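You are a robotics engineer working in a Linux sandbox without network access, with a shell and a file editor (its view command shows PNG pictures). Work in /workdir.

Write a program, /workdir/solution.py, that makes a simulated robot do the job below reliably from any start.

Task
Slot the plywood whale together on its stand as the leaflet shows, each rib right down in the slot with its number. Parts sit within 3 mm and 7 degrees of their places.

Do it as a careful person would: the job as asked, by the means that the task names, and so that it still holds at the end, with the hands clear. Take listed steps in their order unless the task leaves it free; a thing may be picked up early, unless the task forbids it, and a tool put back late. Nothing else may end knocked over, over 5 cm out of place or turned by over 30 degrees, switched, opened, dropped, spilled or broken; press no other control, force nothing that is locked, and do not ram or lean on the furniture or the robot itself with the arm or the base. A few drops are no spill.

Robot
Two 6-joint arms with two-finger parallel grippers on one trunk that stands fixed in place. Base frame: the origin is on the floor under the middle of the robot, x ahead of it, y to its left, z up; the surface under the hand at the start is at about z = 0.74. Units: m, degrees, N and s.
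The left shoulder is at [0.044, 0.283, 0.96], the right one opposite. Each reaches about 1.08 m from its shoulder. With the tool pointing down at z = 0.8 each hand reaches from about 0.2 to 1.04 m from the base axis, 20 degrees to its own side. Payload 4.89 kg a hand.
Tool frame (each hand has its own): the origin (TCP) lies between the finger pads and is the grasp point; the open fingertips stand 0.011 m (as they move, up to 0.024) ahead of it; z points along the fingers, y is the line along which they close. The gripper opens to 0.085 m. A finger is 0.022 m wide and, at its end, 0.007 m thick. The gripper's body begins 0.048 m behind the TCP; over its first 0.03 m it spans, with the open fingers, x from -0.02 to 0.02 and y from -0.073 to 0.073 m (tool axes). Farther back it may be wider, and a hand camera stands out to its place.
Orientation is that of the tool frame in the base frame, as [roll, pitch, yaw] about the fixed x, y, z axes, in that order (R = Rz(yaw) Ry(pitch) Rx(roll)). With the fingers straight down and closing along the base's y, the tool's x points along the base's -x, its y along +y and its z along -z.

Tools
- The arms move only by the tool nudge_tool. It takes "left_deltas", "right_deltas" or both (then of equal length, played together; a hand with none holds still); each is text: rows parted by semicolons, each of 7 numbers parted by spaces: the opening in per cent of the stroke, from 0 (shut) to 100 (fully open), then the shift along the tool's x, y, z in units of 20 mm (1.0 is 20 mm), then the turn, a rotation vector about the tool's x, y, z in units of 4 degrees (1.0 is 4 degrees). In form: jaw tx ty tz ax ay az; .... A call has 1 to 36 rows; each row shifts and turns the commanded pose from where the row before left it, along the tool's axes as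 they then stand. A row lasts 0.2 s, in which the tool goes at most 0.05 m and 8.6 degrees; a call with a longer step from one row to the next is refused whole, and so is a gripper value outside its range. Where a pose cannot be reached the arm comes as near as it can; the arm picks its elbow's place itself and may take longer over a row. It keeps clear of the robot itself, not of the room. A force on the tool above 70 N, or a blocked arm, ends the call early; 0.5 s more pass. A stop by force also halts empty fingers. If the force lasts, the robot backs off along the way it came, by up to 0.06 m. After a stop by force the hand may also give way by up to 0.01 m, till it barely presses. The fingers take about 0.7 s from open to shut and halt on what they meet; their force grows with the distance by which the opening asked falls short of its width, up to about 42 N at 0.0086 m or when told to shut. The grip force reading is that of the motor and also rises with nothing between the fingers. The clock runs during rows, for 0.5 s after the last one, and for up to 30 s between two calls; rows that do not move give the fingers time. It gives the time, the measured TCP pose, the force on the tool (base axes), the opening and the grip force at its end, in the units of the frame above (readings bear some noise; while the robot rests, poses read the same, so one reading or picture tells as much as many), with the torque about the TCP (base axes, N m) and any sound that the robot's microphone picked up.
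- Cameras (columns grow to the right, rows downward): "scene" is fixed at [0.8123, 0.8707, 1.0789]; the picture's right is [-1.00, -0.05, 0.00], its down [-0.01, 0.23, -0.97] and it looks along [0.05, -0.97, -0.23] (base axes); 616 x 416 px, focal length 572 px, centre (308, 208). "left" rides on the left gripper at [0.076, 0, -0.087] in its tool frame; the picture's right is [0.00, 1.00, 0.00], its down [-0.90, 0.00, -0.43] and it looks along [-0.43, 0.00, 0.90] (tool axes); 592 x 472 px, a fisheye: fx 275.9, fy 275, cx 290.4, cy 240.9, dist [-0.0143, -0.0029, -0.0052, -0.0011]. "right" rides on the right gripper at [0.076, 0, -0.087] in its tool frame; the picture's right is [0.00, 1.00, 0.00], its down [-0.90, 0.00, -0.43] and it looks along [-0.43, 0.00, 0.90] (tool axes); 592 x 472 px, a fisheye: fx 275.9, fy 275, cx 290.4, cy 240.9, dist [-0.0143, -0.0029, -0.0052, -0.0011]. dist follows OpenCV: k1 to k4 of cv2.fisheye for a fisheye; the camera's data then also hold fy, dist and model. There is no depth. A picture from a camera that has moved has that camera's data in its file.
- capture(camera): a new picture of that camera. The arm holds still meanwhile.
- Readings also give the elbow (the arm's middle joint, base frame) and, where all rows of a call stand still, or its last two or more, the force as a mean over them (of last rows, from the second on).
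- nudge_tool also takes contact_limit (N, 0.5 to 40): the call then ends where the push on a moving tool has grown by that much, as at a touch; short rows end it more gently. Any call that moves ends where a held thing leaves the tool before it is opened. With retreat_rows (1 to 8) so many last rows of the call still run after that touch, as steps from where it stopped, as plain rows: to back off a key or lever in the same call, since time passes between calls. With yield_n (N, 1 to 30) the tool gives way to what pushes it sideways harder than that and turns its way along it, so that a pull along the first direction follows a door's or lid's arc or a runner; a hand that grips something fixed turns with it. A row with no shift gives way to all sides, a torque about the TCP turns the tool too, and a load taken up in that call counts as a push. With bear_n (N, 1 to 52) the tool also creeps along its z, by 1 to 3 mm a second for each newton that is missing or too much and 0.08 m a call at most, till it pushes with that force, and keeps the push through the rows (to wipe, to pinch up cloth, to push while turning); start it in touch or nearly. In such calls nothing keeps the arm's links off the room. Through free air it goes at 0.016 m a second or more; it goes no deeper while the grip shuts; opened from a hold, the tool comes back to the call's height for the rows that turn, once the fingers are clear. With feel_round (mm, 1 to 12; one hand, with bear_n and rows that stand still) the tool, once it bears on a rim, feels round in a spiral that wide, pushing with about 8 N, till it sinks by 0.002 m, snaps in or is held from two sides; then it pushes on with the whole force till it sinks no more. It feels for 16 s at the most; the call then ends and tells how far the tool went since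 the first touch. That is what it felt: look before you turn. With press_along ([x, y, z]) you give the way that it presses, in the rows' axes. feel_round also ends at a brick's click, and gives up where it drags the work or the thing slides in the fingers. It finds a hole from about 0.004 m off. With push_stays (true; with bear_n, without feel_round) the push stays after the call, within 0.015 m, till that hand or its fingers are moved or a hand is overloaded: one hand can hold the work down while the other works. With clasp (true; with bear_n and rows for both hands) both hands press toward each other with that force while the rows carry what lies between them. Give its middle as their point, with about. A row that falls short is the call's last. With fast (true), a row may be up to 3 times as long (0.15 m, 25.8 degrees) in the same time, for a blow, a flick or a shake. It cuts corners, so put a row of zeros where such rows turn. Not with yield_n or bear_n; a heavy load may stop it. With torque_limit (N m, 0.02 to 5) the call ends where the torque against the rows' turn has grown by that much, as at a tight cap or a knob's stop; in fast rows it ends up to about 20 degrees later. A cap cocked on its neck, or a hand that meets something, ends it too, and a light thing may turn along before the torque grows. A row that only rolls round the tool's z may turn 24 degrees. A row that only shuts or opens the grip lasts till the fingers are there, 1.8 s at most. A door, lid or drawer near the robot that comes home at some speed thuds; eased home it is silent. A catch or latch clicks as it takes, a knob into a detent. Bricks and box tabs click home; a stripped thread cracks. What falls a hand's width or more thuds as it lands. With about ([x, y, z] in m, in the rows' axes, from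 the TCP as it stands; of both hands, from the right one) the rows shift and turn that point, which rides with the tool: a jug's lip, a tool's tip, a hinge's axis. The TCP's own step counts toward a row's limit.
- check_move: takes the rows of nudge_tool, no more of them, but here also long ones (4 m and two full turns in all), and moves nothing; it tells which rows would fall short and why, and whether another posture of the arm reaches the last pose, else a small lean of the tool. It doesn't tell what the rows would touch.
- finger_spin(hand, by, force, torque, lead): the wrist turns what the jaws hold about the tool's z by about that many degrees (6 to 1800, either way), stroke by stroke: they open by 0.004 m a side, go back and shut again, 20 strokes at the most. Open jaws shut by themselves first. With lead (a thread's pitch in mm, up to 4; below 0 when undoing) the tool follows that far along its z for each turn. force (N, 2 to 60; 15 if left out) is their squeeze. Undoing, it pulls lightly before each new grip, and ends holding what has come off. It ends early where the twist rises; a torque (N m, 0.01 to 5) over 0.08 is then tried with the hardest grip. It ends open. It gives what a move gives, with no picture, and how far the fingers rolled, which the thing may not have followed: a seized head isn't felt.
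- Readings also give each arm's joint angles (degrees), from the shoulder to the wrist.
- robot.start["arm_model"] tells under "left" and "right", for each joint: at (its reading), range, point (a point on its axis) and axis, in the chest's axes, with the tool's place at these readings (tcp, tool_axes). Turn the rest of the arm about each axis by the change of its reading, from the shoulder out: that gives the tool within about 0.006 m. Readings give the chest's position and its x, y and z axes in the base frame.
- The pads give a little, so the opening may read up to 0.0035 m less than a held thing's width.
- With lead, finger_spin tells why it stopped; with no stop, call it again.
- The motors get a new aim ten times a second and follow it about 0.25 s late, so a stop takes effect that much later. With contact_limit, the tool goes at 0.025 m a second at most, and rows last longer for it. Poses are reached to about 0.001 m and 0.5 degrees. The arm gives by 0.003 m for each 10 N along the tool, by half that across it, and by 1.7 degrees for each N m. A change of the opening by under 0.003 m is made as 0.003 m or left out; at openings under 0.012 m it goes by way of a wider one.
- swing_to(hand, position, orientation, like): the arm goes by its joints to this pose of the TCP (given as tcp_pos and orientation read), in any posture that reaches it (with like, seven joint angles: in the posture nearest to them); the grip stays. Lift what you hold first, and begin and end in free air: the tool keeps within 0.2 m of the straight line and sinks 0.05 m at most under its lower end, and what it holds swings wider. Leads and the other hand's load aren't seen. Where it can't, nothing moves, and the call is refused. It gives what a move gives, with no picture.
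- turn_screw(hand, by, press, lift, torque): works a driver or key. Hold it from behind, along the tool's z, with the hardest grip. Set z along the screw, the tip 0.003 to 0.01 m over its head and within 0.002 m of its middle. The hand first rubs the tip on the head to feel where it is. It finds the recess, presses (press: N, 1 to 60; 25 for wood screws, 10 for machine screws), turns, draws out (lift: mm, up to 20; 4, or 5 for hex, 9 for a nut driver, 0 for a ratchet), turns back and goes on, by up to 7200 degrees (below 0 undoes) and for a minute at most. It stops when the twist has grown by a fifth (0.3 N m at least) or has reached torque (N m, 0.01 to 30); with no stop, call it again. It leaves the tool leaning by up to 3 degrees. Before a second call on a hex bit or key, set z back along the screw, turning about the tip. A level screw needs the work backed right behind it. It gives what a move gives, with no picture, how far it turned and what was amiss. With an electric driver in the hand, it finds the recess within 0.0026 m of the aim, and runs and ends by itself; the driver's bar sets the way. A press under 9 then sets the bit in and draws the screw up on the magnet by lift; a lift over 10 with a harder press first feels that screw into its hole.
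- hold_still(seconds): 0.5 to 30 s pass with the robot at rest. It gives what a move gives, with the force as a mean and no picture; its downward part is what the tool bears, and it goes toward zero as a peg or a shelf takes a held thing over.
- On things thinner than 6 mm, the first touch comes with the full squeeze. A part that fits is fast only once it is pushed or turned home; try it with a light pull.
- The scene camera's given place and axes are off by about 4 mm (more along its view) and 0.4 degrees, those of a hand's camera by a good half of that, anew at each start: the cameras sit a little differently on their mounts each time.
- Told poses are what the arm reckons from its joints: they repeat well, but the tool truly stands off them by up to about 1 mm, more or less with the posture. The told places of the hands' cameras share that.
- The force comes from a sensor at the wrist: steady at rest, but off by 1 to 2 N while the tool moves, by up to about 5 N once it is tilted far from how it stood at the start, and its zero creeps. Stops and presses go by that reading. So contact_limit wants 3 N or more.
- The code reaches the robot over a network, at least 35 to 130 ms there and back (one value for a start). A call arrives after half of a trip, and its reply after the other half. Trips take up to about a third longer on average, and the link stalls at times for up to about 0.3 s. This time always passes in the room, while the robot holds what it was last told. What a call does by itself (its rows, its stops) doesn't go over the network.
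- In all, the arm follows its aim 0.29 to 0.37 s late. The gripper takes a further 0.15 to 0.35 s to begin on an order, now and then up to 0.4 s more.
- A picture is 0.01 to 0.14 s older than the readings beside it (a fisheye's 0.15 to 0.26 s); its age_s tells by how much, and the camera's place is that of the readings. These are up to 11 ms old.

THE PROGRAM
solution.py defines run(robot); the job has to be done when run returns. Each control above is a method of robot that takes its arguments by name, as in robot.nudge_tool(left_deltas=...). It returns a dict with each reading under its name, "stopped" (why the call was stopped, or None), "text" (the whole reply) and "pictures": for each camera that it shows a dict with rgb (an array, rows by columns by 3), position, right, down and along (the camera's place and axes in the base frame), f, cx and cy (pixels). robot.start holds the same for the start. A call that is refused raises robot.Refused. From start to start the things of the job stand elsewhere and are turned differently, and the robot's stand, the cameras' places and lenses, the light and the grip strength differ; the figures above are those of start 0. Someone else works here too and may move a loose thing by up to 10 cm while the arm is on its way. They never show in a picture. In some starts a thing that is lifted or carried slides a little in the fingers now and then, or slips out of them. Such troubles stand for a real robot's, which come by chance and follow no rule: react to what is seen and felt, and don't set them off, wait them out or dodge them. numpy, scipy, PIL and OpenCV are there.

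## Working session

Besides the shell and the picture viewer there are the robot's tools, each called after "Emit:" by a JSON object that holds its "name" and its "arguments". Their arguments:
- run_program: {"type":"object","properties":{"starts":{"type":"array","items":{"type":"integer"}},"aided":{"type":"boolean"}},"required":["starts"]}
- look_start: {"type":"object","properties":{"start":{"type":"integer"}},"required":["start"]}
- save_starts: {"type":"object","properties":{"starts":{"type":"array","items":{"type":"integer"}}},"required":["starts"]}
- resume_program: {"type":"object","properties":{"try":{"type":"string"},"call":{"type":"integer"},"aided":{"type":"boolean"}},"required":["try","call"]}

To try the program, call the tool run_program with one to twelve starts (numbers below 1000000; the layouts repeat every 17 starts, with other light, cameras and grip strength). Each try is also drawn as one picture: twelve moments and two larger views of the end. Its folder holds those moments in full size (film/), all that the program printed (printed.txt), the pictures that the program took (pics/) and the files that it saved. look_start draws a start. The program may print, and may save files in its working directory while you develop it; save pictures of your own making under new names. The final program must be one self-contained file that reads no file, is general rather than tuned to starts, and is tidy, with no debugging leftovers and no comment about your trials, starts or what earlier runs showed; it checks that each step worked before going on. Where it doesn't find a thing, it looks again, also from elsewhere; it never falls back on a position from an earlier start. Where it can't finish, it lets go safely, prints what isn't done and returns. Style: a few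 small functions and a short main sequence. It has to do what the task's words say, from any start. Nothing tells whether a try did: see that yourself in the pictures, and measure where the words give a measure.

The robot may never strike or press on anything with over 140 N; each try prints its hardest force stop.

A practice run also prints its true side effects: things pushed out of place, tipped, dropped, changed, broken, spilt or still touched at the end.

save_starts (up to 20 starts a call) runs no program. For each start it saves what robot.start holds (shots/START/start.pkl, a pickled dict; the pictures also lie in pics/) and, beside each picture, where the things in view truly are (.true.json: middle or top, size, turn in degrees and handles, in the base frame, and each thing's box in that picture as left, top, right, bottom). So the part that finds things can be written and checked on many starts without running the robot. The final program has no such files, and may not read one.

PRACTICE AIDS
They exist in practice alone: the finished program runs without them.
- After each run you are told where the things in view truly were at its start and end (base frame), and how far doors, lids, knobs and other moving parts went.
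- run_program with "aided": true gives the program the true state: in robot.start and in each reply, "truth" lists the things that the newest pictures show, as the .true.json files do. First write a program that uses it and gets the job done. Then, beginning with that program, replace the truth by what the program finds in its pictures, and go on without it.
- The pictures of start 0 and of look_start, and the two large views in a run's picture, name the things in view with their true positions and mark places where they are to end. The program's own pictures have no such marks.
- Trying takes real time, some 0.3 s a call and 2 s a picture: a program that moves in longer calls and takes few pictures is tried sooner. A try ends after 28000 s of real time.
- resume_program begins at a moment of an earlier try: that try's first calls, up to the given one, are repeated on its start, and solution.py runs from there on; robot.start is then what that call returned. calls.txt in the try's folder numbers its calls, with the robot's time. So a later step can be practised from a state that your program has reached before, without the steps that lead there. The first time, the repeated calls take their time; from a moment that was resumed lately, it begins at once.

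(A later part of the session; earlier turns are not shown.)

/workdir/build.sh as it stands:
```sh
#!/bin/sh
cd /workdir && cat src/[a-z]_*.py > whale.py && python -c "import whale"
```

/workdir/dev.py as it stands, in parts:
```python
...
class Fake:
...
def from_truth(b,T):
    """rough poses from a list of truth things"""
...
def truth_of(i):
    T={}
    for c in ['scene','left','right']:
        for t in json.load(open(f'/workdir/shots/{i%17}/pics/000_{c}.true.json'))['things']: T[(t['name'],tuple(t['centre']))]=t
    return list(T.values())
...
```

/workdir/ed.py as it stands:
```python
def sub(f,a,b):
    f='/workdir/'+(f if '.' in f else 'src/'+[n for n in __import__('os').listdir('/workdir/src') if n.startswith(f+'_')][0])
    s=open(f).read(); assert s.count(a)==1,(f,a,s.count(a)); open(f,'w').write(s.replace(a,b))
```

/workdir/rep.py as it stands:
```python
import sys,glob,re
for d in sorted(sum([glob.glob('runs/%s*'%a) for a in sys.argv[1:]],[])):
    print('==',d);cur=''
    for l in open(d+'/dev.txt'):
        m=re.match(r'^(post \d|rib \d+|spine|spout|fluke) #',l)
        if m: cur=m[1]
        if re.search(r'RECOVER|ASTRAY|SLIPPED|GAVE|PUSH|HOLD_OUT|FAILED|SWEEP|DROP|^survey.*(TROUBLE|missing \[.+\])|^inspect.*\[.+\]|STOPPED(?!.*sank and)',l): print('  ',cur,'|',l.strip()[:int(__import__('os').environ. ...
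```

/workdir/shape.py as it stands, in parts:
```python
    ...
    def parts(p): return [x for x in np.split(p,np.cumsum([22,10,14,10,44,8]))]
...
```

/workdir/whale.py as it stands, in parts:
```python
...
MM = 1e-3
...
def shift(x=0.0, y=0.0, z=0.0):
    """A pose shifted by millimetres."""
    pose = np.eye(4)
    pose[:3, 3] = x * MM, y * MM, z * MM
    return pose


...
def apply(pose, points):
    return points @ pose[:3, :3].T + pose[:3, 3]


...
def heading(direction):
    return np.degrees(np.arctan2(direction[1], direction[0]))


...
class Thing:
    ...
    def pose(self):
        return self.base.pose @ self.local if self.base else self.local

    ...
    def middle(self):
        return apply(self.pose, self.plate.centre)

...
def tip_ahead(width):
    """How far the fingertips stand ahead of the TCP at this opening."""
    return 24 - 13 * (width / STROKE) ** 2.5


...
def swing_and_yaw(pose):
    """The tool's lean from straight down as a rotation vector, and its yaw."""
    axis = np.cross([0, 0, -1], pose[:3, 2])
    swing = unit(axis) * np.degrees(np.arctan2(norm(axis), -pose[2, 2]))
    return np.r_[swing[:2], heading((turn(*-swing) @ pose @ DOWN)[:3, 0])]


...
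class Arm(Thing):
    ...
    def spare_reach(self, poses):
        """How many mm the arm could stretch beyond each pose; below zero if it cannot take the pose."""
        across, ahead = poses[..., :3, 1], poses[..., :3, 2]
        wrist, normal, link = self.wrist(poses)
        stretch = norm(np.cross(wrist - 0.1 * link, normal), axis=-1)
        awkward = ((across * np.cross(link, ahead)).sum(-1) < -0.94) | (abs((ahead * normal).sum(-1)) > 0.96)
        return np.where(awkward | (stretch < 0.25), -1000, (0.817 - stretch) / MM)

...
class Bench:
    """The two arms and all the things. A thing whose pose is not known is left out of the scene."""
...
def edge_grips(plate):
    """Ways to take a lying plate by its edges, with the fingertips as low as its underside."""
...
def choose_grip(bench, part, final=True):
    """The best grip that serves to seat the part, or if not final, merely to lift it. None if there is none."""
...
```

```bash
cd /workdir && W=150 python rep.py 048 | awk '{k=$0; gsub(/#[0-9]+/,"",k)} k!=p{print} {p=k}'
```

```text
== runs/048_start140
   post 1 | DROP post 1 row 8 of 26 [734. 169. 877.]
   post 1 | RECOVER #47 let fall
   post 1 | ASTRAY post 1 [0.69 0.1  0.74] 6 True [695.5  95.5 743.2] yaw 42.56 zrow [ 0.5  0.1 89.4] match 0.77 vs truth [-0.  1.  0.]
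   post 1 | HOLD_OUT #108 TROUBLE the left arm did not get there: fell short [699.1 146.6 911.2] yaw -157.78 zrow [-16.   46.8  38.8] [-57. -32. 102.]
   post 1 | RECOVER #108 the left arm did not get there: fell short
   post 1 | HOLD_OUT #110 True [693.8 131.4 906. ] yaw -150.23 zrow [-0.3 60.  30. ] [-65. -37. 120.]
   rib 1 | DROP rib 1 row 9 of 27 [854. 212. 959.]
   rib 1 | RECOVER #212 let fall
   rib 1 | ASTRAY rib 1 [ 0.8  -0.08  0.76] 6 True [789.1 -99.  763.5] yaw -93.80 zrow [ 5.4 22.  67.3] match 0.83 vs truth [ 0. -0.  0.]
   rib 1 | GRASP FAILED #273 want 80.7 got 0.0 off -0.2 0.4 0.0 -0.3 -0.0 -0.1 F -0.3 0.8 0.9
   rib 1 | RECOVER #273 the fingers did not get hold of it
   rib 1 | RECOVER #275 the rib 1 is not where it was
   rib 1 | ASTRAY rib 1 [ 0.79 -0.11  0.76] 6 True [771.2 -92.4 759. ] yaw -87.55 zrow [ 5.4 15.8 73.3] match 0.80 vs truth [0. 1. 1.]
   rib 1 | # 333 nudge_tool STOPPED stopped in row 1 (right hand): the held thing left the tool; the commanded pose is now the measured one
   rib 1 | GRASP FAILED #335 want 81.1 got 0.0 off -0.3 -0.5 -0.5 -0.2 0.1 -0.1 F -0.4 0.6 1.6
   rib 1 | RECOVER #335 the fingers did not get hold of it
   rib 1 | RECOVER #337 the rib 1 is not where it was
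   rib 1 | ASTRAY rib 1 [ 0.77 -0.11  0.74] 6 True [755.2 -92.  743.4] yaw -86.23 zrow [-0.1  0.1 89.9] match 0.86 vs truth [ 0. -0.  0.]
   rib 1 | GRASP FAILED #397 want 80.7 got 0.0 off -0.5 -0.4 -0.3 -0.1 -0.2 0.1 F 1.1 -0.5 -0.8
   rib 1 | RECOVER #397 the fingers did not get hold of it
   rib 1 | RECOVER #399 the rib 1 is not where it was
   rib 1 | ASTRAY rib 1 [ 0.77 -0.09  0.74] 6 True [ 771.2 -109.   743.4] yaw -77.41 zrow [ 0.   0.  89.9] match 0.88 vs truth [0. 0. 0.]
   rib 1 | GRASP FAILED #456 want 80.7 got 0.0 off -0.1 0.3 -0.1 -0.0 0.3 0.1 F 1.3 -0.1 -0.8
   rib 1 | RECOVER #456 the fingers did not get hold of it
   rib 1 | RECOVER #458 the rib 1 is not where it was
   rib 1 | ASTRAY rib 1 [ 0.78 -0.1   0.74] 6 True [ 789.5 -123.4  743.3] yaw -69.24 zrow [-0. -0. 90.] match 0.86 vs truth [0. 1. 0.]
   rib 1 | GRASP FAILED #516 want 80.7 got 0.0 off -0.3 0.1 0.6 -0.1 -0.3 0.2 F 0.4 0.7 -0.9
   rib 1 | RECOVER #516 the fingers did not get hold of it
   rib 1 | RECOVER #518 the rib 1 is not where it was
   rib 1 | ASTRAY rib 1 [ 0.8  -0.11  0.74] 6 True [ 809.2 -133.8  743.5] yaw -60.08 zrow [ 0.   0.1 89.9] match 0.84 vs truth [0. 0. 1.]
   rib 1 | GAVE UP #566 TROUBLE the rib 1 could not be fitted
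   rib 5 | DROP rib 5 row 9 of 21 [ 832. -355.  950.]
   rib 5 | RECOVER #578 let fall
   rib 5 | ASTRAY rib 5 [ 0.81 -0.48  0.77] 6 True [ 808.9 -498.   763.5] yaw 165.98 zrow [ -0.7  -0.1 -89.3] match 0.80 vs truth [-0.  0.  1.]
   rib 5 | HOLD_OUT #637 True [ 699.1 -120.7  930.6] yaw 150.00 zrow [ -0.1  59.9 -30.1] [ 52. -30. -30.]
   spout | DROP spout row 8 of 25 [764.  76. 950.]
   spout | RECOVER #712 let fall
   spout | ASTRAY spout [ 0.8  -0.07  0.74] 6 True [819.  -83.4 749.5] yaw -131.02 zrow [  3.2  -7.3 -82. ] match 0.85 vs truth [-0.  1.  0.]
   spout | HOLD_OUT #771 True [ 694.2 -129.1  915.6] yaw 150.15 zrow [ -0.2  59.9 -30.1] [  52.  -30. -120.]
== runs/048_start141
   spine | DROP spine row 5 of 11 [929.  47. 911.]
   spine | RECOVER #103 let fall
   spine | ASTRAY spine [0.94 0.07 0.77] 5 True [947.8  65.4 763.3] yaw -87.03 zrow [-0.   0.5 89.5] match 0.84 vs truth [0. 1. 1.]
   spine | HOLD_OUT #163 True [696.6 141.8 906. ] yaw -125.22 zrow [-0.2 59.9 30.1] [ -62.  -25. -137.]
   rib 2 | DROP rib 2 row 10 of 24 [ 786. -272.  959.]
   rib 2 | RECOVER #209 let fall
   rib 2 | ASTRAY rib 2 [0.73 0.01 0.8 ] 6 True [737.1  -8.5 785.1] yaw -79.81 zrow [ 0.2 89.7 -0.3] match 0.83 vs truth [0. 0. 0.]
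   rib 9 | DROP rib 9 row 10 of 21 [ 692. -291.  937.]
   rib 9 | RECOVER #330 let fall
   rib 9 | ASTRAY rib 9 [1.1  0.04 0.83] 4 False
   rib 9 | ASTRAY rib 9 [ 1.1  -0.2   0.78] 3 False
   rib 9 | ASTRAY rib 9 [0.78 0.08 0.77] 6 True [776.   86.  759.8] yaw 49.98 zrow [89.4  0.5 -0.4] match 0.85 vs truth [ 0.  1. -0.]
   rib 9 | HOLD_OUT #406 True [698.2 119.4 931.3] yaw 30.10 zrow [ -0.2  59.9 -30.1] [-66.  23.   3.]
   fluke | DROP fluke row 12 of 23 [ 868. -282.  940.]
   fluke | RECOVER #453 let fall
   fluke | ASTRAY fluke [ 0.85 -0.3   0.74] 6 True [ 865.6 -277.9  743.1] yaw -141.89 zrow [-0.1  0.2 89.7] match 0.85 vs truth [ 1. -0.  0.]
   fluke | # 514 nudge_tool STOPPED stopped in row 4 (right hand): the held thing left the tool; the commanded pose is now the measured one
   fluke | RECOVER #514 it has slipped out of the fingers
   fluke | ASTRAY fluke [ 0.71 -0.37  0.74] 6 True [ 682.4 -344.8  763.1] yaw -105.65 zrow [ 0.   0.3 89.7] match 0.88 vs truth [0. 0. 0.]
   fluke | SWEEP #593  |13.7 13.5 13.6 13.5 13.4 11.7 9.7 0.7 |-0.6
== runs/048_start142
   post 2 | DROP post 2 row 2 of 14 [ 700. -330.  837.]
   post 2 | RECOVER #75 let fall
   post 2 | ASTRAY post 2 [ 0.68 -0.37  0.78] 6 True [ 690.  -349.6  765.2] yaw -116.69 zrow [-55.1  34.9  -0. ] match 0.82 vs truth [ 1.  0. -0.]
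   rib 3 | DROP rib 3 row 2 of 20 [ 771. -355.  842.]
   rib 3 | RECOVER #195 let fall
   rib 3 | ASTRAY rib 3 [ 0.74 -0.44  0.81] 6 True [ 736.9 -424.4  787. ] yaw -150.07 zrow [89.4 -0.5  0.3] match 0.90 vs truth [ 1.  1. -0.]
   rib 3 | ASTRAY rib 7 [ 0.65 -0.6   0.78] 6 True [ 644.3 -605.9  766.2] yaw 65.59 zrow [87.3 -2.7 -0.1] match 0.74 vs truth [0. 0. 0.]
   rib 10 | DROP rib 10 row 7 of 22 [683. 161. 935.]
   rib 10 | RECOVER #327 let fall
   rib 10 | ASTRAY rib 10 [ 0.66 -0.02  0.74] 6 True [658.  -21.6 743.2] yaw 97.23 zrow [ -0.9   0.7 -88.9] match 0.88 vs truth [0. 0. 0.]
   rib 10 | HOLD_OUT #386 False [656.2 -22.1 770. ] yaw 97.00 zrow [ -0.1  -0.9 -89.1] [-0.  1. 13.]
   rib 10 | HOLD_OUT #402 False [ 750.3 -400.1  790.4] yaw 75.09 zrow [  1.4  -0.6 -88.4] [ 2.  0. -9.]
   rib 10 | HOLD_OUT #416 False [ 751.  -399.1  789.7] yaw 77.09 zrow [  1.2  -0.7 -88.6] [ 1.  0. -7.]
   rib 10 | HOLD_OUT #430 False [ 749.9 -399.7  789.4] yaw 76.79 zrow [  0.9  -0.7 -88.8] [ 1.  0. -7.]
   rib 10 | HOLD_OUT #444 False [ 750.4 -399.4  789.8] yaw 77.59 zrow [  1.1  -0.4 -88.9] [ 1.  0. -6.]
   rib 10 | HOLD_OUT #457 False [ 749.7 -399.4  788.6] yaw 76.68 zrow [  1.3  -0.7 -88.5] [ 1.  0. -7.]
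   rib 10 | HOLD_OUT #470 False [ 750.6 -399.1  789.4] yaw 76.59 zrow [  1.   -0.6 -88.8] [ 1.  0. -7.]
   rib 10 | HOLD_OUT #484 False [ 751.2 -399.   788.7] yaw 76.90 zrow [  1.   -0.3 -89. ] [ 1.  0. -7.]
   rib 10 | HOLD_OUT #497 False [ 750.5 -399.   788.6] yaw 76.28 zrow [  1.6  -0.8 -88.2] [ 2.  0. -8.]
   rib 10 | GAVE UP #511 TROUBLE the rib 10 could not be fitted
   spout | DROP spout row 3 of 20 [673. 120. 861.]
   spout | RECOVER #530 let fall
   spout | ASTRAY spout [0.68 0.09 0.76] 6 True [673.4 103.3 761.4] yaw -88.06 zrow [-77.1  12.9  -0.3] match 0.84 vs truth [ 1. -0.  1.]
== runs/048_start143
   spine | DROP spine row 12 of 15 [772. -19. 916.]
   spine | RECOVER #106 let fall
   spine | ASTRAY spine [ 0.78 -0.05  0.8 ] 6 False
   spine | ASTRAY spine [0.73 0.1  0.82] 6 True [767.6  -5.  789.8] yaw -71.43 zrow [-3.4 86.6  0.1] match 0.83 vs truth [-1. -0.  0.]
   rib 1 | DROP rib 1 row 6 of 19 [876. 337. 962.]
   rib 1 | RECOVER #214 let fall
   rib 1 | ASTRAY rib 1 [ 1.1  -0.22  0.78] 3 False
   rib 1 | ASTRAY rib 1 [0.99 0.42 0.74] 6 False
   rib 1 | ASTRAY rib 1 [ 1.1  -0.11  0.74] 4 False
   rib 1 | ASTRAY rib 1 [ 1.1  -0.22  0.78] 3 False
   rib 1 | ASTRAY rib 1 [ 1.1  -0.11  0.74] 4 False
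   rib 1 | ASTRAY rib 1 [1.1  0.05 0.87] 4 False
   rib 1 | survey #348  ['-1.3 -1.4 -1.9 -0.1 0.0 -0.2', '-1.1 -0.6 3.3 0.0 -0.1 0.1'] missing ['rib 1']
   rib 1 | RECOVER #348 it is nowhere to be seen
   rib 1 | ASTRAY rib 1 [ 1.1  -0.22  0.78] 3 False
   rib 1 | ASTRAY rib 1 [1.   0.42 0.74] 6 False
   rib 1 | ASTRAY rib 1 [1.1  0.03 0.81] 4 False
   rib 1 | ASTRAY rib 1 [ 1.1  -0.22  0.78] 3 False
   rib 1 | ASTRAY rib 1 [ 1.1  -0.1   0.74] 4 False
   rib 1 | ASTRAY rib 1 [1.1  0.04 0.81] 4 False
   rib 1 | survey #478  ['-1.2 -1.6 -1.6 -0.1 0.0 -0.2', '-1.1 -0.8 3.7 0.0 -0.1 0.1'] missing ['rib 1']
   rib 1 | GAVE UP #478 TROUBLE the rib 1 could not be fitted
   rib 4 | DROP rib 4 row 9 of 19 [788. 168. 954.]
   rib 4 | RECOVER #518 let fall
   rib 4 | ASTRAY rib 1 [0.82 0.03 0.75] 6 False
   rib 4 | ASTRAY rib 1 [ 1.1  -0.22  0.78] 3 False
   rib 4 | ASTRAY rib 1 [0.71 0.13 0.87] 6 False
   rib 4 | ASTRAY rib 4 [0.81 0.03 0.76] 6 True [808.9  12.8 758.2] yaw 128.51 zrow [  7.  -20.6 -68.2] match 0.75 vs truth [-0. -0.  0.]
   rib 4 | ASTRAY rib 1 [ 1.1  -0.22  0.78] 3 False
   rib 4 | ASTRAY rib 1 [ 1.1  -0.1   0.74] 4 False
   rib 4 | ASTRAY rib 1 [1.1  0.04 0.81] 4 False
   rib 4 | survey #668  ['-1.0 -2.0 -1.9 -0.1 0.0 -0.2', '-0.9 -1.1 3.5 0.0 -0.1 0.1'] missing ['rib 1']
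   rib 4 | HOLD_OUT #678 True [698.8 119.8 933.3] yaw 29.74 zrow [ -0.3  59.7 -30.3] [-65. -37. -60.]
   fluke | DROP fluke row 12 of 17 [ 864. -259.  940.]
   fluke | RECOVER #721 let fall
   fluke | ASTRAY rib 1 [ 1.   -0.22  0.74] 6 False
   fluke | ASTRAY rib 1 [1.   0.42 0.74] 6 False
   fluke | ASTRAY rib 1 [1.08 0.04 0.87] 4 False
   fluke | ASTRAY fluke [ 0.97 -0.26  0.74] 6 True [ 986.4 -247.   742.2] yaw -133.78 zrow [ -0.  -0. -90.] match 0.85 vs truth [-0. -0. -1.]
   fluke | ASTRAY rib 1 [ 1.1  -0.22  0.77] 3 False
   fluke | ASTRAY rib 1 [ 1.1  -0.1   0.74] 4 False
   fluke | ASTRAY rib 1 [1.1  0.05 0.87] 4 False
   fluke | survey #872  ['-1.1 -1.8 -1.8 -0.1 0.0 -0.2', '-0.8 -1.0 3.5 0.0 -0.1 0.1'] missing ['rib 1']
   fluke | # 880 nudge_tool STOPPED stopped in row 4 (right hand): the held thing left the tool; the commanded pose is now the measured one
   fluke | RECOVER #880 it has slipped out of the fingers
   fluke | ASTRAY rib 1 [ 0.96 -0.25  0.74] 6 False
   fluke | ASTRAY rib 1 [ 1.1  -0.22  0.77] 3 False
   fluke | ASTRAY rib 1 [1.01 0.42 0.74] 6 False
   fluke | ASTRAY fluke [ 0.97 -0.25  0.74] 6 True [ 976.4 -240.8  742.2] yaw -121.53 zrow [  0.   -0.1 -89.9] match 0.80 vs truth [-0. -1. -1.]
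   fluke | ASTRAY rib 1 [ 1.1  -0.22  0.78] 3 False
   fluke | ASTRAY rib 1 [ 1.1  -0.1   0.74] 4 False
   fluke | ASTRAY rib 1 [1.1  0.05 0.87] 4 False
   fluke | survey #1029  ['-1.2 -1.9 -1.9 -0.1 0.0 -0.2', '-0.8 -1.0 3.5 -0.0 -0.1 0.1'] missing ['rib 1']
   fluke | # 1037 nudge_tool STOPPED stopped in row 4 (right hand): the held thing left the tool; the commanded pose is now the measured one
   fluke | RECOVER #1037 it has slipped out of the fingers
   fluke | ASTRAY rib 1 [ 0.95 -0.24  0.74] 6 False
   fluke | ASTRAY rib 1 [ 1.1  -0.22  0.78] 3 False
   fluke | ASTRAY rib 1 [1.1  0.04 0.81] 4 False
   fluke | ASTRAY fluke [ 0.94 -0.27  0.74] 6 True [ 964.3 -235.   742.6] yaw -107.89 zrow [ -0.1  -0.1 -89.9] match 0.81 vs truth [-0. -1. -0.]
   fluke | ASTRAY rib 1 [ 1.1  -0.22  0.78] 3 False
   fluke | ASTRAY rib 1 [ 1.1  -0.1   0.74] 4 False
   fluke | ASTRAY rib 1 [1.1  0.04 0.81] 4 False
   fluke | survey #1182  ['-1.3 -1.9 -1.8 -0.1 0.0 -0.2', '-1.1 -1.2 3.6 -0.0 -0.1 0.1'] missing ['rib 1']
   fluke | SWEEP #1209  |14.0 14.0 14.0 14.3 12.1 8.9 0.0 |-0.3
== runs/048_start144
   post 1 | DROP post 1 row 5 of 24 [698. 368. 876.]
   post 1 | RECOVER #47 let fall
   post 1 | ASTRAY post 1 [0.64 0.16 0.74] 6 False
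   post 1 | ASTRAY post 1 [0.64 0.44 0.74] 6 False
   post 1 | ASTRAY post 1 [0.64 0.26 0.74] 6 False
   post 1 | ASTRAY post 1 [0.64 0.2  0.74] 6 False
   post 1 | ASTRAY post 1 [0.64 0.44 0.74] 6 False
   post 1 | ASTRAY post 1 [0.64 0.33 0.74] 6 False
   post 1 | survey #198  ['0.9 -0.4 2.9 -0.3 0.1 -0.1', '-0.4 0.5 -1.6 0.0 0.1 -0.2'] missing ['post 1']
   post 1 | RECOVER #198 it is nowhere to be seen
   post 1 | ASTRAY post 1 [0.64 0.19 0.74] 6 False
   post 1 | ASTRAY post 1 [0.64 0.44 0.74] 6 False
   post 1 | ASTRAY post 1 [0.64 0.33 0.74] 6 False
   post 1 | ASTRAY post 1 [0.64 0.2  0.74] 6 False
   post 1 | ASTRAY post 1 [0.64 0.44 0.74] 6 False
   post 1 | ASTRAY post 1 [0.64 0.33 0.74] 6 False
   post 1 | survey #346  ['0.7 -0.2 3.1 -0.3 0.1 -0.0', '-0.2 0.6 -1.4 0.1 0.1 -0.2'] missing ['post 1']
   post 1 | GAVE UP #346 TROUBLE the post 1 could not be fitted
== runs/048_start145
   post 2 | # 73 nudge_tool STOPPED stopped in row 9 (left hand): the held thing left the tool; the commanded pose is now the measured one
   post 2 | RECOVER #73 it has slipped out of the fingers
   post 2 | ASTRAY post 2 [1.1  0.01 0.8 ] 4 False
   post 2 | ASTRAY post 2 [ 1.08 -0.3   0.78] 4 False
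   post 2 | ASTRAY post 2 [0.93 0.42 0.74] 6 False
   post 2 | ASTRAY post 2 [1.1 0.  0.8] 4 False
   post 2 | ASTRAY post 2 [ 1.08 -0.3   0.78] 4 False
   post 2 | ASTRAY post 2 [0.59 0.4  0.74] 6 False
== runs/048_start146
   post 2 | DROP post 2 row 11 of 15 [ 791. -181.  889.]
   post 2 | RECOVER #77 let fall
   post 2 | ASTRAY post 2 [ 0.79 -0.27  0.74] 6 True [ 779.7 -254.3  743. ] yaw -164.79 zrow [-0.2  0.  89.8] match 0.84 vs truth [-0.  1.  0.]
   post 2 | HOLD_OUT #136 True [ 692.3 -132.5  907.6] yaw -29.70 zrow [ 0. 60. 30.] [ 52. -30.  60.]
   post 2 | SLIPPED -0.1 -1.6 -0.3 0.6 0.1 -0.0
   rib 1 | DROP rib 1 row 10 of 19 [802. 186. 961.]
   rib 1 | RECOVER #209 let fall
   rib 1 | ASTRAY rib 1 [1.1  0.1  0.79] 4 False
   rib 1 | ASTRAY rib 1 [ 1.1  -0.2   0.78] 3 False
   rib 1 | ASTRAY rib 1 [1.02 0.04 0.82] 4 False
   rib 1 | ASTRAY rib 1 [1.1  0.1  0.79] 4 False
   rib 1 | ASTRAY rib 1 [ 1.1  -0.2   0.78] 3 False
   rib 1 | ASTRAY rib 1 [1.02 0.04 0.82] 4 False
   rib 1 | survey #336  ['-1.3 2.2 -3.0 -0.2 0.0 0.0', '3.5 -1.4 -6.0 -0.3 0.4 -0.0'] missing ['rib 1']
   rib 1 | RECOVER #336 it is nowhere to be seen
   rib 1 | ASTRAY rib 1 [1.1  0.1  0.79] 4 False
   rib 1 | ASTRAY rib 1 [ 1.1  -0.2   0.78] 3 False
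   rib 1 | ASTRAY rib 1 [1.02 0.04 0.82] 4 False
   rib 1 | ASTRAY rib 1 [1.1  0.1  0.79] 4 False
   rib 1 | ASTRAY rib 1 [ 1.1  -0.2   0.78] 3 False
   rib 1 | ASTRAY rib 1 [1.02 0.04 0.82] 4 False
   rib 1 | survey #460  ['-1.1 2.0 -3.0 -0.2 0.0 0.0', '3.4 -1.5 -6.0 -0.3 0.4 -0.0'] missing ['rib 1']
   rib 1 | GAVE UP #460 TROUBLE the rib 1 could not be fitted
   rib 2 | DROP rib 2 row 7 of 27 [ 792. -470.  960.]
   rib 2 | RECOVER #472 let fall
   rib 2 | ASTRAY rib 1 [ 1.03 -0.02  0.81] 4 False
   rib 2 | ASTRAY rib 1 [1.1  0.11 0.79] 4 False
   rib 2 | ASTRAY rib 1 [ 1.1  -0.2   0.78] 3 False
   rib 2 | ASTRAY rib 2 [ 1.02 -0.03  0.81] 4 True [1038.4  -13.4  784. ] yaw 134.68 zrow [89.7  0.1  0.3] match 0.89 vs truth [0. 1. 0.]
   rib 2 | ASTRAY rib 1 [1.09 0.09 0.79] 4 False
   rib 2 | ASTRAY rib 1 [1.01 0.03 0.83] 4 False
   rib 2 | ASTRAY rib 1 [ 1.1  -0.2   0.78] 3 False
   rib 2 | survey #611  ['-1.4 2.4 -3.2 -0.1 0.0 0.0', '3.3 -1.3 -6.2 -0.3 0.4 -0.0'] missing ['rib 1']
   rib 8 | DROP rib 8 row 6 of 24 [747. 270. 943.]
   rib 8 | RECOVER #651 let fall
   rib 8 | ASTRAY rib 1 [1.1  0.1  0.79] 4 False
   rib 8 | ASTRAY rib 1 [ 1.1  -0.2   0.78] 3 False
   rib 8 | ASTRAY rib 1 [1.02 0.04 0.82] 4 False
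   rib 8 | ASTRAY rib 8 [1.1  0.11 0.79] 4 False
   rib 8 | ASTRAY rib 8 [ 1.1  -0.2   0.78] 3 False
   rib 8 | ASTRAY rib 8 [0.59 0.26 0.74] 6 False
   rib 8 | ASTRAY rib 1 [1.1  0.09 0.79] 4 False
   rib 8 | ASTRAY rib 1 [ 1.1  -0.2   0.78] 3 False
   rib 8 | ASTRAY rib 1 [0.59 0.1  0.74] 6 False
   rib 8 | ASTRAY rib 8 [1.1  0.1  0.79] 4 False
   rib 8 | ASTRAY rib 8 [ 1.1  -0.2   0.78] 3 False
   rib 8 | ASTRAY rib 8 [0.59 0.1  0.74] 6 False
   rib 8 | survey #838  ['-1.2 2.2 -3.2 -0.1 0.0 0.0', '3.3 -1.4 -6.1 -0.2 0.4 -0.0'] missing ['rib 1', 'rib 8']
   rib 8 | RECOVER #838 it is nowhere to be seen
   rib 8 | ASTRAY rib 1 [1.1  0.11 0.79] 4 False
   rib 8 | ASTRAY rib 1 [ 1.1  -0.2   0.78] 3 False
   rib 8 | ASTRAY rib 1 [1.09 0.01 0.86] 4 False
   rib 8 | ASTRAY rib 8 [1.1  0.11 0.79] 4 False
   rib 8 | ASTRAY rib 8 [ 1.1  -0.2   0.78] 3 False
   rib 8 | ASTRAY rib 8 [0.59 0.27 0.74] 6 False
   rib 8 | ASTRAY rib 1 [1.1  0.1  0.79] 4 False
   rib 8 | ASTRAY rib 1 [ 1.1  -0.2   0.78] 3 False
   rib 8 | ASTRAY rib 1 [1.   0.01 0.87] 4 False
   rib 8 | ASTRAY rib 8 [1.1  0.1  0.79] 4 False
   rib 8 | ASTRAY rib 8 [ 1.1  -0.2   0.78] 3 False
   rib 8 | ASTRAY rib 8 [0.59 0.14 0.74] 6 False
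   rib 8 | survey #1018  ['-1.0 2.0 -3.0 -0.2 -0.0 0.0', '3.5 -1.3 -6.1 -0.2 0.3 0.0'] missing ['rib 1', 'rib 8']
   rib 8 | GAVE UP #1018 TROUBLE the rib 8 could not be fitted
== runs/048_start147
   rib 3 | SLIPPED 4.3 -11.8 0.0 0.3 0.3 -0.3
   rib 3 | SLIPPED 0.2 -14.5 -0.0 0.1 0.2 0.8
   rib 4 | DROP rib 4 row 2 of 20 [785. 255. 839.]
   rib 4 | RECOVER #165 let fall
   rib 4 | ASTRAY rib 8 [1.08 0.27 0.79] 4 False
   rib 4 | ASTRAY rib 8 [ 1.08 -0.04  0.78] 4 False
   rib 4 | ASTRAY rib 8 [1.1  0.07 0.84] 4 False
   rib 4 | ASTRAY rib 8 [1.08 0.27 0.79] 4 False
   rib 4 | ASTRAY rib 8 [ 1.08 -0.04  0.78] 4 False
   rib 4 | ASTRAY rib 8 [1.1  0.07 0.84] 4 False
   rib 4 | survey #296  ['-1.4 -1.1 0.2 -0.1 -0.1 -0.2', '1.3 -0.7 0.3 -0.2 -0.3 0.1'] missing ['rib 8']
   rib 4 | RECOVER #298 the rib 4 is not where it was
   rib 4 | ASTRAY rib 8 [1.08 0.27 0.79] 4 False
   rib 4 | ASTRAY rib 8 [ 1.08 -0.04  0.78] 4 False
   rib 4 | ASTRAY rib 8 [1.1  0.07 0.84] 4 False
   rib 4 | ASTRAY rib 8 [1.08 0.27 0.79] 4 False
   rib 4 | ASTRAY rib 8 [ 1.08 -0.04  0.78] 4 False
   rib 4 | ASTRAY rib 8 [1.1  0.07 0.84] 4 False
   rib 4 | survey #426  ['-1.3 -1.2 0.2 -0.1 -0.1 -0.2', '1.4 -0.7 0.2 -0.2 -0.2 0.1'] missing ['rib 8']
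   rib 4 | RECOVER #428 the rib 4 is not where it was
   rib 4 | ASTRAY rib 8 [1.08 0.27 0.79] 4 False
   rib 4 | ASTRAY rib 8 [ 1.08 -0.04  0.78] 4 False
   rib 4 | ASTRAY rib 8 [1.1  0.07 0.84] 4 False
   rib 4 | ASTRAY rib 8 [1.08 0.27 0.79] 3 False
   rib 4 | ASTRAY rib 8 [ 1.08 -0.04  0.78] 4 False
   rib 4 | ASTRAY rib 8 [1.1  0.07 0.84] 4 False
   rib 4 | survey #555  ['-1.3 -1.0 0.2 -0.1 -0.1 -0.2', '1.4 -0.6 0.1 -0.2 -0.3 0.1'] missing ['rib 8']
   rib 4 | RECOVER #557 the rib 4 is not where it was
   rib 4 | ASTRAY rib 8 [1.08 0.27 0.79] 4 False
   rib 4 | ASTRAY rib 8 [ 1.08 -0.04  0.78] 4 False
   rib 4 | ASTRAY rib 8 [1.1  0.07 0.84] 4 False
   rib 4 | ASTRAY rib 8 [1.08 0.27 0.79] 4 False
   rib 4 | ASTRAY rib 8 [ 1.08 -0.04  0.78] 4 False
   rib 4 | ASTRAY rib 8 [1.1  0.07 0.84] 4 False
   rib 4 | survey #685  ['-1.2 -1.1 0.3 -0.1 -0.1 -0.2', '1.5 -0.7 0.2 -0.2 -0.3 0.1'] missing ['rib 8']
   rib 4 | # 694 nudge_tool STOPPED stopped in row 8 (left hand): the held thing left the tool; the commanded pose is now the measured one
   rib 4 | RECOVER #694 it has slipped out of the fingers
   rib 4 | ASTRAY rib 4 [0.76 0.4  0.82] 6 True [763.1 391.9 796.7] yaw -75.56 zrow [-32.5 -53.8  14.2] match 0.91 vs truth [ 0. -0.  1.]
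   rib 4 | ASTRAY rib 8 [1.08 0.27 0.79] 4 False
   rib 4 | ASTRAY rib 8 [ 1.08 -0.04  0.78] 4 False
   rib 4 | ASTRAY rib 8 [1.1  0.07 0.84] 4 False
   rib 4 | ASTRAY rib 8 [1.08 0.27 0.79] 4 False
   rib 4 | ASTRAY rib 8 [ 1.08 -0.04  0.78] 4 False
   rib 4 | ASTRAY rib 8 [1.1  0.07 0.84] 4 False
   rib 4 | survey #837  ['-1.2 -1.1 0.4 -0.1 -0.2 -0.2', '1.4 -0.6 0.3 -0.1 -0.3 0.1'] missing ['rib 8']
   rib 4 | HOLD_OUT #845 False [762.8 391.8 821.4] yaw -75.58 zrow [-32.3 -53.9  14.4] [17. 34. 19.]
   rib 4 | # 846 nudge_tool STOPPED stopped in row 6 (left hand): the held thing left the tool; the commanded pose is now the measured one
   rib 4 | RECOVER #846 it has slipped out of the fingers
   rib 4 | ASTRAY rib 4 [0.74 0.39 0.76] 6 True [732.  373.6 763.7] yaw -71.53 zrow [ 0.7  0.9 88.9] match 0.71 vs truth [ 0. -0.  1.]
   rib 4 | ASTRAY rib 8 [1.08 0.27 0.79] 4 False
   rib 4 | ASTRAY rib 8 [ 1.08 -0.04  0.78] 4 False
   rib 4 | ASTRAY rib 8 [1.1  0.07 0.84] 4 False
   rib 4 | ASTRAY rib 8 [1.08 0.27 0.79] 4 False
   rib 4 | ASTRAY rib 8 [ 1.08 -0.04  0.78] 4 False
   rib 4 | ASTRAY rib 8 [1.1  0.07 0.84] 4 False
   rib 4 | survey #989  ['-1.3 -1.1 0.3 -0.1 -0.1 -0.2', '1.5 -0.6 0.3 -0.2 -0.3 0.1'] missing ['rib 8']
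   rib 4 | RECOVER #993 it has been moved
   rib 4 | ASTRAY rib 4 [0.8  0.32 0.76] 6 True [786.6 311.4 763.7] yaw -73.82 zrow [ 0.9  0.8 88.8] match 0.73 vs truth [-0. -1.  1.]
   rib 4 | ASTRAY rib 8 [1.08 0.27 0.79] 4 False
   rib 4 | ASTRAY rib 8 [ 1.08 -0.04  0.78] 4 False
   rib 4 | ASTRAY rib 8 [1.1  0.07 0.84] 4 False
   rib 4 | ASTRAY rib 8 [1.08 0.27 0.79] 4 False
   rib 4 | ASTRAY rib 8 [ 1.08 -0.04  0.78] 4 False
   rib 4 | ASTRAY rib 8 [1.1  0.07 0.84] 4 False
   rib 4 | survey #1133  ['-1.3 -1.1 0.4 -0.1 -0.2 -0.2', '1.3 -0.7 0.3 -0.1 -0.3 0.1'] missing ['rib 8']
   rib 4 | HOLD_OUT #1142 True [702.9 121.4 930.8] yaw -149.00 zrow [ 0.  60.3 29.7] [-52. -31. -59.]
   rib 4 | GAVE UP #1154 TROUBLE the rib 4 could not be fitted
   rib 5 | DROP rib 5 row 12 of 20 [766. -92. 954.]
   rib 5 | RECOVER #1171 let fall
   rib 5 | ASTRAY rib 5 [ 1.08 -0.04  0.78] 4 False
   rib 5 | ASTRAY rib 5 [1.08 0.22 0.78] 4 False
   rib 5 | ASTRAY rib 5 [1.1  0.07 0.84] 3 False
   rib 5 | ASTRAY rib 8 [1.08 0.27 0.79] 4 False
   rib 5 | ASTRAY rib 8 [ 1.08 -0.04  0.78] 4 False
   rib 5 | ASTRAY rib 8 [1.1  0.07 0.84] 4 False
   rib 5 | ASTRAY rib 5 [ 1.08 -0.04  0.78] 3 False
   rib 5 | ASTRAY rib 5 [1.08 0.22 0.78] 4 False
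   rib 5 | ASTRAY rib 5 [1.1  0.07 0.84] 4 False
   rib 5 | ASTRAY rib 8 [1.08 0.27 0.79] 4 False
   rib 5 | ASTRAY rib 8 [ 1.08 -0.04  0.78] 4 False
   rib 5 | ASTRAY rib 8 [1.1  0.07 0.84] 4 False
   rib 5 | survey #1355  ['-1.3 -1.1 0.4 -0.1 -0.1 -0.2', '1.4 -0.7 0.3 -0.2 -0.2 0.1'] missing ['rib 5', 'rib 8']
   rib 5 | RECOVER #1355 it is nowhere to be seen
   rib 5 | ASTRAY rib 5 [ 1.08 -0.04  0.78] 4 False
   rib 5 | ASTRAY rib 5 [1.08 0.27 0.79] 4 False
   rib 5 | ASTRAY rib 5 [1.1  0.07 0.84] 4 False
   rib 5 | ASTRAY rib 8 [1.08 0.27 0.79] 4 False
   rib 5 | ASTRAY rib 8 [ 1.08 -0.04  0.78] 4 False
   rib 5 | ASTRAY rib 8 [1.1  0.07 0.84] 4 False
   rib 5 | ASTRAY rib 5 [ 1.08 -0.04  0.78] 4 False
   rib 5 | ASTRAY rib 5 [1.08 0.22 0.78] 4 False
   rib 5 | ASTRAY rib 5 [1.1  0.07 0.84] 4 False
   rib 5 | ASTRAY rib 8 [1.08 0.27 0.79] 4 False
   rib 5 | ASTRAY rib 8 [ 1.08 -0.04  0.78] 4 False
   rib 5 | ASTRAY rib 8 [1.1  0.07 0.84] 4 False
   rib 5 | survey #1539  ['-1.1 -1.2 0.5 -0.1 -0.2 -0.2', '1.4 -0.7 0.4 -0.2 -0.2 0.1'] missing ['rib 5', 'rib 8']
   rib 5 | GAVE UP #1539 TROUBLE the rib 5 could not be fitted
   spout | DROP spout row 6 of 24 [664. 245. 923.]
   spout | RECOVER #1582 let fall
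   spout | ASTRAY rib 5 [ 1.08 -0.04  0.78] 4 False
   spout | ASTRAY rib 5 [1.08 0.27 0.79] 4 False
   spout | ASTRAY rib 5 [1.1  0.07 0.84] 4 False
   spout | ASTRAY rib 8 [1.08 0.27 0.79] 4 False
   spout | ASTRAY rib 8 [ 1.08 -0.04  0.78] 4 False
   spout | ASTRAY rib 8 [1.1  0.07 0.84] 4 False
   spout | ASTRAY spout [0.62 0.24 0.74] 6 True [650.3 244.9 743. ] yaw 96.66 zrow [-0.1 -0.4 89.6] match 0.92 vs truth [ 0. -0. -0.]
   spout | ASTRAY rib 5 [ 1.08 -0.04  0.78] 3 False
   spout | ASTRAY rib 5 [1.08 0.22 0.78] 4 False
   spout | ASTRAY rib 5 [1.1  0.07 0.84] 4 False
   spout | ASTRAY rib 8 [1.08 0.27 0.79] 4 False
   spout | ASTRAY rib 8 [ 1.08 -0.04  0.78] 4 False
   spout | ASTRAY rib 8 [1.1  0.07 0.84] 3 False
   spout | survey #1779  ['-1.3 -1.1 0.4 -0.1 -0.1 -0.2', '1.5 -0.7 0.4 -0.2 -0.3 0.1'] missing ['rib 5', 'rib 8']
   spout | HOLD_OUT #1788 True [695.2 127.8 912.3] yaw -150.03 zrow [ 0.2 60.2 29.8] [-52. -30. 120.]
   fluke | SLIPPED -2.3 -0.1 -3.4 1.4 2.7 -4.0
   fluke | RECOVER #1840 the fluke is not where it was
   fluke | ASTRAY rib 5 [ 1.08 -0.04  0.78] 4 False
   fluke | ASTRAY rib 5 [1.08 0.27 0.79] 4 False
   fluke | ASTRAY rib 5 [1.1  0.07 0.84] 4 False
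   fluke | ASTRAY rib 8 [1.08 0.27 0.79] 4 False
   fluke | ASTRAY rib 8 [ 1.08 -0.04  0.78] 4 False
   fluke | ASTRAY rib 8 [1.1  0.07 0.84] 4 False
   fluke | ASTRAY rib 5 [ 1.08 -0.04  0.78] 4 False
   fluke | ASTRAY rib 5 [1.08 0.27 0.79] 4 False
   fluke | ASTRAY rib 5 [1.1  0.07 0.84] 4 False
   fluke | ASTRAY rib 8 [1.08 0.27 0.79] 4 False
   fluke | ASTRAY rib 8 [ 1.08 -0.04  0.78] 4 False
   fluke | ASTRAY rib 8 [1.1  0.07 0.84] 4 False
   fluke | survey #2023  ['-1.3 -1.0 0.4 -0.1 -0.1 -0.2', '1.4 -0.7 0.4 -0.2 -0.2 0.1'] missing ['rib 5', 'rib 8']
   fluke | RECOVER #2026 there is no grip within reach
   fluke | GAVE UP #2044 TROUBLE the fluke could not be fitted
```

```bash
cd /workdir; tail -3 runs/048_start145/printed.txt | cut -c1-300; tail -2 runs/048_start145/calls.txt | cut -c1-200; dmesg 2>/dev/null | tail -2; echo; grep -A200 "^fluke" runs/048_start147/dev.txt | grep -v ASTRAY | head -12 | cut -c1-170; echo; grep -h "PROVISIONAL" runs/048_start142/dev.txt | tail -2 | cut -c1-150; for s in 141 143; do grep -A200 "^fluke" runs/048_start$s/dev.txt | grep -E "grip|GRASP" | cut -c1-130; done
```

```text
post 2: it has slipped out of the fingers
211 563.3 s nudge_tool
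212 563.5 s capture

fluke #1819 t=5256 14:11:04
  confirm #1822 [758] fluke 0.86 moved 0.5 -0.0 -0.2 -0.0 0.4 -0.0  
  grip PROVISIONAL right swing [ 41. -20.  65.] at [-18.   6.  20.] lean 0 spare 10 width 42 closing -138
  confirm #1824 [758, 759] fluke 0.86/0.73 moved -1.0 0.0 -0.2 -0.0 0.1 -0.0  
  GRASP ok #1827 want 42.3 got 38.4 off -0.3 0.1 -0.1 -0.3 -0.1 -0.0 F 0.1 -0.8 -1.3
  picked #1828 right F -0.9 -1.8 -1.4 w 38.4
  SLIPPED -2.3 -0.1 -3.4 1.4 2.7 -4.0
  confirm #1831 [760, 761] fluke 0.81/0.43 moved 4.1 0.3 -1.6 4.9 -1.2 5.1  
    lower #1836 0.2 0.2 24.3 0.1 0.1 -0.1 -> -0.3 -0.1 6.9 F -0.8 0.1 1.6 False
  PUT_DOWN #1838 [ 751.1 -188.2  762.8] yaw -143.14 zrow [ 0.  0. 90.]
  confirm #1840 [762] fluke 0.17 moved 0.0 0.0 0.0 -0.0 0.0 0.0 TROUBLE the fluke is not where it was 
  picked #1840 TROUBLE the fluke is not where it was

  grip PROVISIONAL right swing [ 1.  0. -8.] at [  0.  -0. -20.] lean 0 spare 236 width 32 closing -6
  grip PROVISIONAL right swing [ 1.  0. -7.] at [  0.  -0. -20.] lean 0 spare 236 width 32 closing -6
  grip  right swing [-0. -0. 94.] at [-0.  2. 14.] lean 0 spare 102 width 46 closing -90
  GRASP ok #449 want 46.1 got 46.0 off 0.5 0.2 0.2 -0.0 -0.2 0.1 F -0.1 0.5 0.7
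  grip PROVISIONAL right swing [-7. 13. 26.] at [-15.   4.  21.] lean 0 spare 29 width 45 closing -102
  GRASP ok #511 want 44.7 got 43.2 off -0.1 -0.2 0.2 0.2 -0.2 -0.0 F 0.0 1.2 1.2
  grip  right swing [-0. -0. 74.] at [-0.  2. 18.] lean 0 spare 300 width 46 closing -90
  GRASP ok #571 want 46.1 got 46.5 off 0.1 0.1 0.3 0.0 -0.1 -0.1 F -0.7 0.6 1.0
  grip  right swing [-1. -1. 65.] at [-0.  2. 14.] lean 0 spare 34 width 46 closing -90
  GRASP ok #717 want 46.1 got 46.4 off 0.5 0.1 1.0 0.3 0.0 -0.2 F -0.1 0.4 0.3
  grip PROVISIONAL right swing [ 10. -12.  40.] at [ 10.   3. -20.] lean 0 spare 46 width 46 closing 96
  GRASP ok #879 want 45.9 got 42.4 off 0.2 -0.1 0.4 0.2 -0.1 0.0 F -0.2 -0.1 0.1
  grip PROVISIONAL right swing [12. -9. 52.] at [ 10.   3. -20.] lean 0 spare 47 width 46 closing 96
  GRASP ok #1036 want 45.9 got 42.4 off -0.1 0.0 0.4 0.1 0.1 0.2 F -0.1 0.5 -0.1
  grip  right swing [  -0.   -0. -108.] at [  0.   2. -18.] lean 0 spare 5 width 46 closing -90
  GRASP ok #1189 want 46.1 got 46.4 off -0.1 0.7 -0.0 0.0 -0.1 0.0 F 0.2 0.3 -0.1
```

```bash
cd /workdir && for d in runs/047_start{127,128,131} runs/045_start{114,118,121,123,130} runs/038_start{101,103}; do echo $d $(grep -A200 "^fluke" $d/dev.txt 2>/dev/null| grep -E "grip|GRASP|HOLD|PUT" | head -3 | sed 's/off.*//; s/lean 0//; s/zrow.*//' | tr -s ' ' | cut -c1-100); done; sed -n 1,40p t2.py | cut -c1-170
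```

```text
runs/047_start127 grip PROVISIONAL right swing [ 24. -18. 54.] at [-13. 4. 21.] spare 29 width 41 closing -120 GRASP ok #458 want 41.2 got 40.8 PUT_DOWN #464 [ 789.8 -245.2 763.1] yaw 173.56
runs/047_start128 grip PROVISIONAL right swing [13. -6. 66.] at [-13. 4. 21.] spare 31 width 42 closing -114 GRASP ok #730 want 41.9 got 41.1 PUT_DOWN #736 [ 788.2 -274.4 762.5] yaw -161.04
runs/047_start131 grip PROVISIONAL right swing [ 36. -27. 53.] at [-10. 3. 20.] spare 8 width 41 closing -120 GRASP ok #540 want 41.2 got 40.7 PUT_DOWN #547 [ 835.8 -409. 762.9] yaw -178.29
runs/045_start114 grip PROVISIONAL right swing [ 36. -27. 54.] at [-10. 3. 20.] spare 6 width 41 closing -120 GRASP ok #432 want 41.2 got 40.7 PUT_DOWN #438 [ 837. -408.3 763.2] yaw -178.37
runs/045_start118 grip PROVISIONAL right swing [13. -7. 61.] at [-13. 4. 21.] spare 16 width 42 closing -114 GRASP ok #442 want 41.9 got 41.5 PUT_DOWN #448 [ 819.2 -222. 763. ] yaw -92.95
runs/045_start121
runs/045_start123 grip PROVISIONAL right swing [-17. -25. -34.] at [17. 6. 21.] spare 4 width 42 closing 132 GRASP ok #441 want 42.5 got 40.5 PUT_DOWN #448 [ 789.4 -429.5 763. ] yaw 163.40
runs/045_start130 grip PROVISIONAL right swing [ 41. -19. 65.] at [-18. 6. 20.] spare 7 width 42 closing -138 GRASP FAILED #523 want 42.3 got 38.7 grip PROVISIONAL right swing [ 41. -19. 65.] at [-11. 2. 20.] spare 13 width 42 closing -126
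runs/038_start101
runs/038_start103 grip right swing [-0. -0. 90.] at [-0. 2. 14.] spare 35 width 46 closing -90
from dev import *
import ang
for i in map(int,sys.argv[1:]):
    b=Bench(Fake());from_truth(b,truth_of(i));t=time.time();ang.setup(b);out=[]
    for p in b.parts:
        if os.environ.get('ONLY') and p.name not in os.environ['ONLY'].split(','): p.base,p.local=p.seat,np.eye(4);continue
        out.append(ang.do(b,p))
    print('%2d'%i,' '.join(out),round(time.time()-t),flush=True)
```

```bash
cd /workdir && export OMP_NUM_THREADS=1 OPENBLAS_NUM_THREADS=1 && python - <<'EOF'
from ed import sub
sub('f','''def edge_grips(plate):
    """Ways to take a lying plate by its edges, with the fingertips as low as its underside."""''','''def edge_grips(plate, depth):
    """Ways to take a lying plate by its edges, with the fingertips so many mm below its middle."""''')
sub('f','shift(aside, 0, -3)','shift(aside, 0, -depth)')
sub('f','''    return edge_grips(part.plate) + [grip for grip in faces if part is not bench.fluke or abs(grip[3][0]) > 30 * MM]
''','''    faces = [grip for grip in faces if part is not bench.fluke or abs(grip[3][0]) > 30 * MM]
    return faces + edge_grips(part.plate, 8 if part.base is bench.cradle else 3)
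''')
EOF
./build.sh; cat > t17.py <<'EOF'
from dev import *
def info(plate,hold,width):
    p=apply(inv(hold@shift(z=tip_ahead(width))),plate.points)/MM;c=(abs(p[:,0])<11)&(p[:,2]<.1)
    (across,span,_),f=p[c].T,plate.face_b[c]@hold[:3,1];a,b=span<span.min()+.8,span>span.max()-.8
    return 'ang %.0f %.0f (mean %.0f %.0f) overlap %.0f'%(*np.degrees(np.arccos([-f[a].min(),f[b].max(),-f[a].mean(),f[b].mean()])),min(across[a].max()-across[b].min(),across[b].max()-across[a].min()))
eg=W.edge_grips
for i in map(int,sys.argv[1:]):
    b=Bench(Fake());from_truth(b,truth_of(i))
    for p in b.parts[:-1]: p.base,p.local=p.seat,np.eye(4)
    for a in b.arms: a.local=a.aim=a.berth
    p=b.fluke;g=choose_grip(b,p)
    if g: print(i,'firm');continue
    for d in (3,6,8):
        W.edge_grips=lambda pl,_:eg(pl,d)
        g=choose_grip(b,p,False)
        print(i,d,g and '%s at %s closing %.0f spare %.0f width %.0f %s'%(swing_and_yaw(p.pose@g.take).round(),(g.hold[:3,3]*1e3).round(),heading(g.hold[:3,1]),g.arm.spare_reach(p.pose@g.take),g.width,info(p.plate,g.hold,g.width)),flush=True)
EOF
echo 2 4 8 9 11 12 16 | xargs -P2 -n4 python t17.py
```

```text
2 3 [ 18. -24.  36.] at [-10.   3.  21.] closing -114 spare 24 width 42 ang 2 2 (mean 5 4) overlap 8
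11 3 [ 41. -19.  65.] at [-18.   6.  20.] closing -138 spare 8 width 42 ang 22 6 (mean 22 6) overlap 1
2 6 [ 18. -24.  36.] at [-10.   3.  18.] closing -114 spare 24 width 42 ang 2 2 (mean 14 4) overlap 9
11 6 [ 41. -19.  65.] at [-17.   7.  17.] closing -138 spare 7 width 44 ang 22 6 (mean 22 6) overlap 2
2 8 [ 18. -24.  36.] at [-13.   4.  16.] closing -114 spare 21 width 42 ang 2 2 (mean 7 5) overlap 8
11 8 [ 41. -19.  65.] at [-19.   9.  15.] closing -138 spare 5 width 44 ang 22 6 (mean 22 6) overlap 1
4 3 [-17. -25. -34.] at [17.  6. 21.] closing 132 spare 3 width 42 ang 0 16 (mean 4 16) overlap 2
12 3 [ 36. -26.  54.] at [-10.   3.  20.] closing -120 spare 6 width 41 ang 4 0 (mean 4 5) overlap 7
4 6 [-14. -26. -28.] at [20.  9. 18.] closing 138 spare 6 width 44 ang 6 22 (mean 6 22) overlap 2
12 6 [ 26. -36.  36.] at [-17.   7.  17.] closing -138 spare 33 width 44 ang 22 6 (mean 22 6) overlap 2
4 8 [-14. -26. -28.] at [22. 11. 16.] closing 138 spare 4 width 43 ang 6 22 (mean 6 22) overlap 2
12 8 [ 33. -30.  48.] at [-21.   9.  15.] closing -126 spare 12 width 41 ang 10 6 (mean 10 6) overlap 3
16 3 [13. -7. 61.] at [-13.   4.  21.] closing -114 spare 16 width 42 ang 2 2 (mean 16 4) overlap 11
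8 3 [ 24. -18.  54.] at [-13.   4.  21.] closing -120 spare 29 width 41 ang 4 0 (mean 8 6) overlap 9
8 6 [ 24. -18.  54.] at [-13.   4.  18.] closing -120 spare 29 width 41 ang 4 0 (mean 4 4) overlap 9
16 6 [ 28. -12.  67.] at [-7.  2. 18.] closing -108 spare 42 width 43 ang 6 4 (mean 16 4) overlap 8
8 8 [ 26. -15.  60.] at [-13.   4.  16.] closing -114 spare 21 width 42 ang 2 2 (mean 7 5) overlap 8
16 8 [14. -6. 67.] at [-11.   3.  16.] closing -108 spare 12 width 43 ang 6 4 (mean 13 5) overlap 9
9 3 [14. -6. 67.] at [-13.   4.  21.] closing -114 spare 28 width 42 ang 2 2 (mean 16 4) overlap 11
9 6 [14. -6. 67.] at [-13.   4.  18.] closing -114 spare 28 width 42 ang 2 2 (mean 13 4) overlap 11
9 8 [14. -6. 67.] at [-16.   5.  16.] closing -114 spare 27 width 42 ang 2 2 (mean 7 4) overlap 9
```

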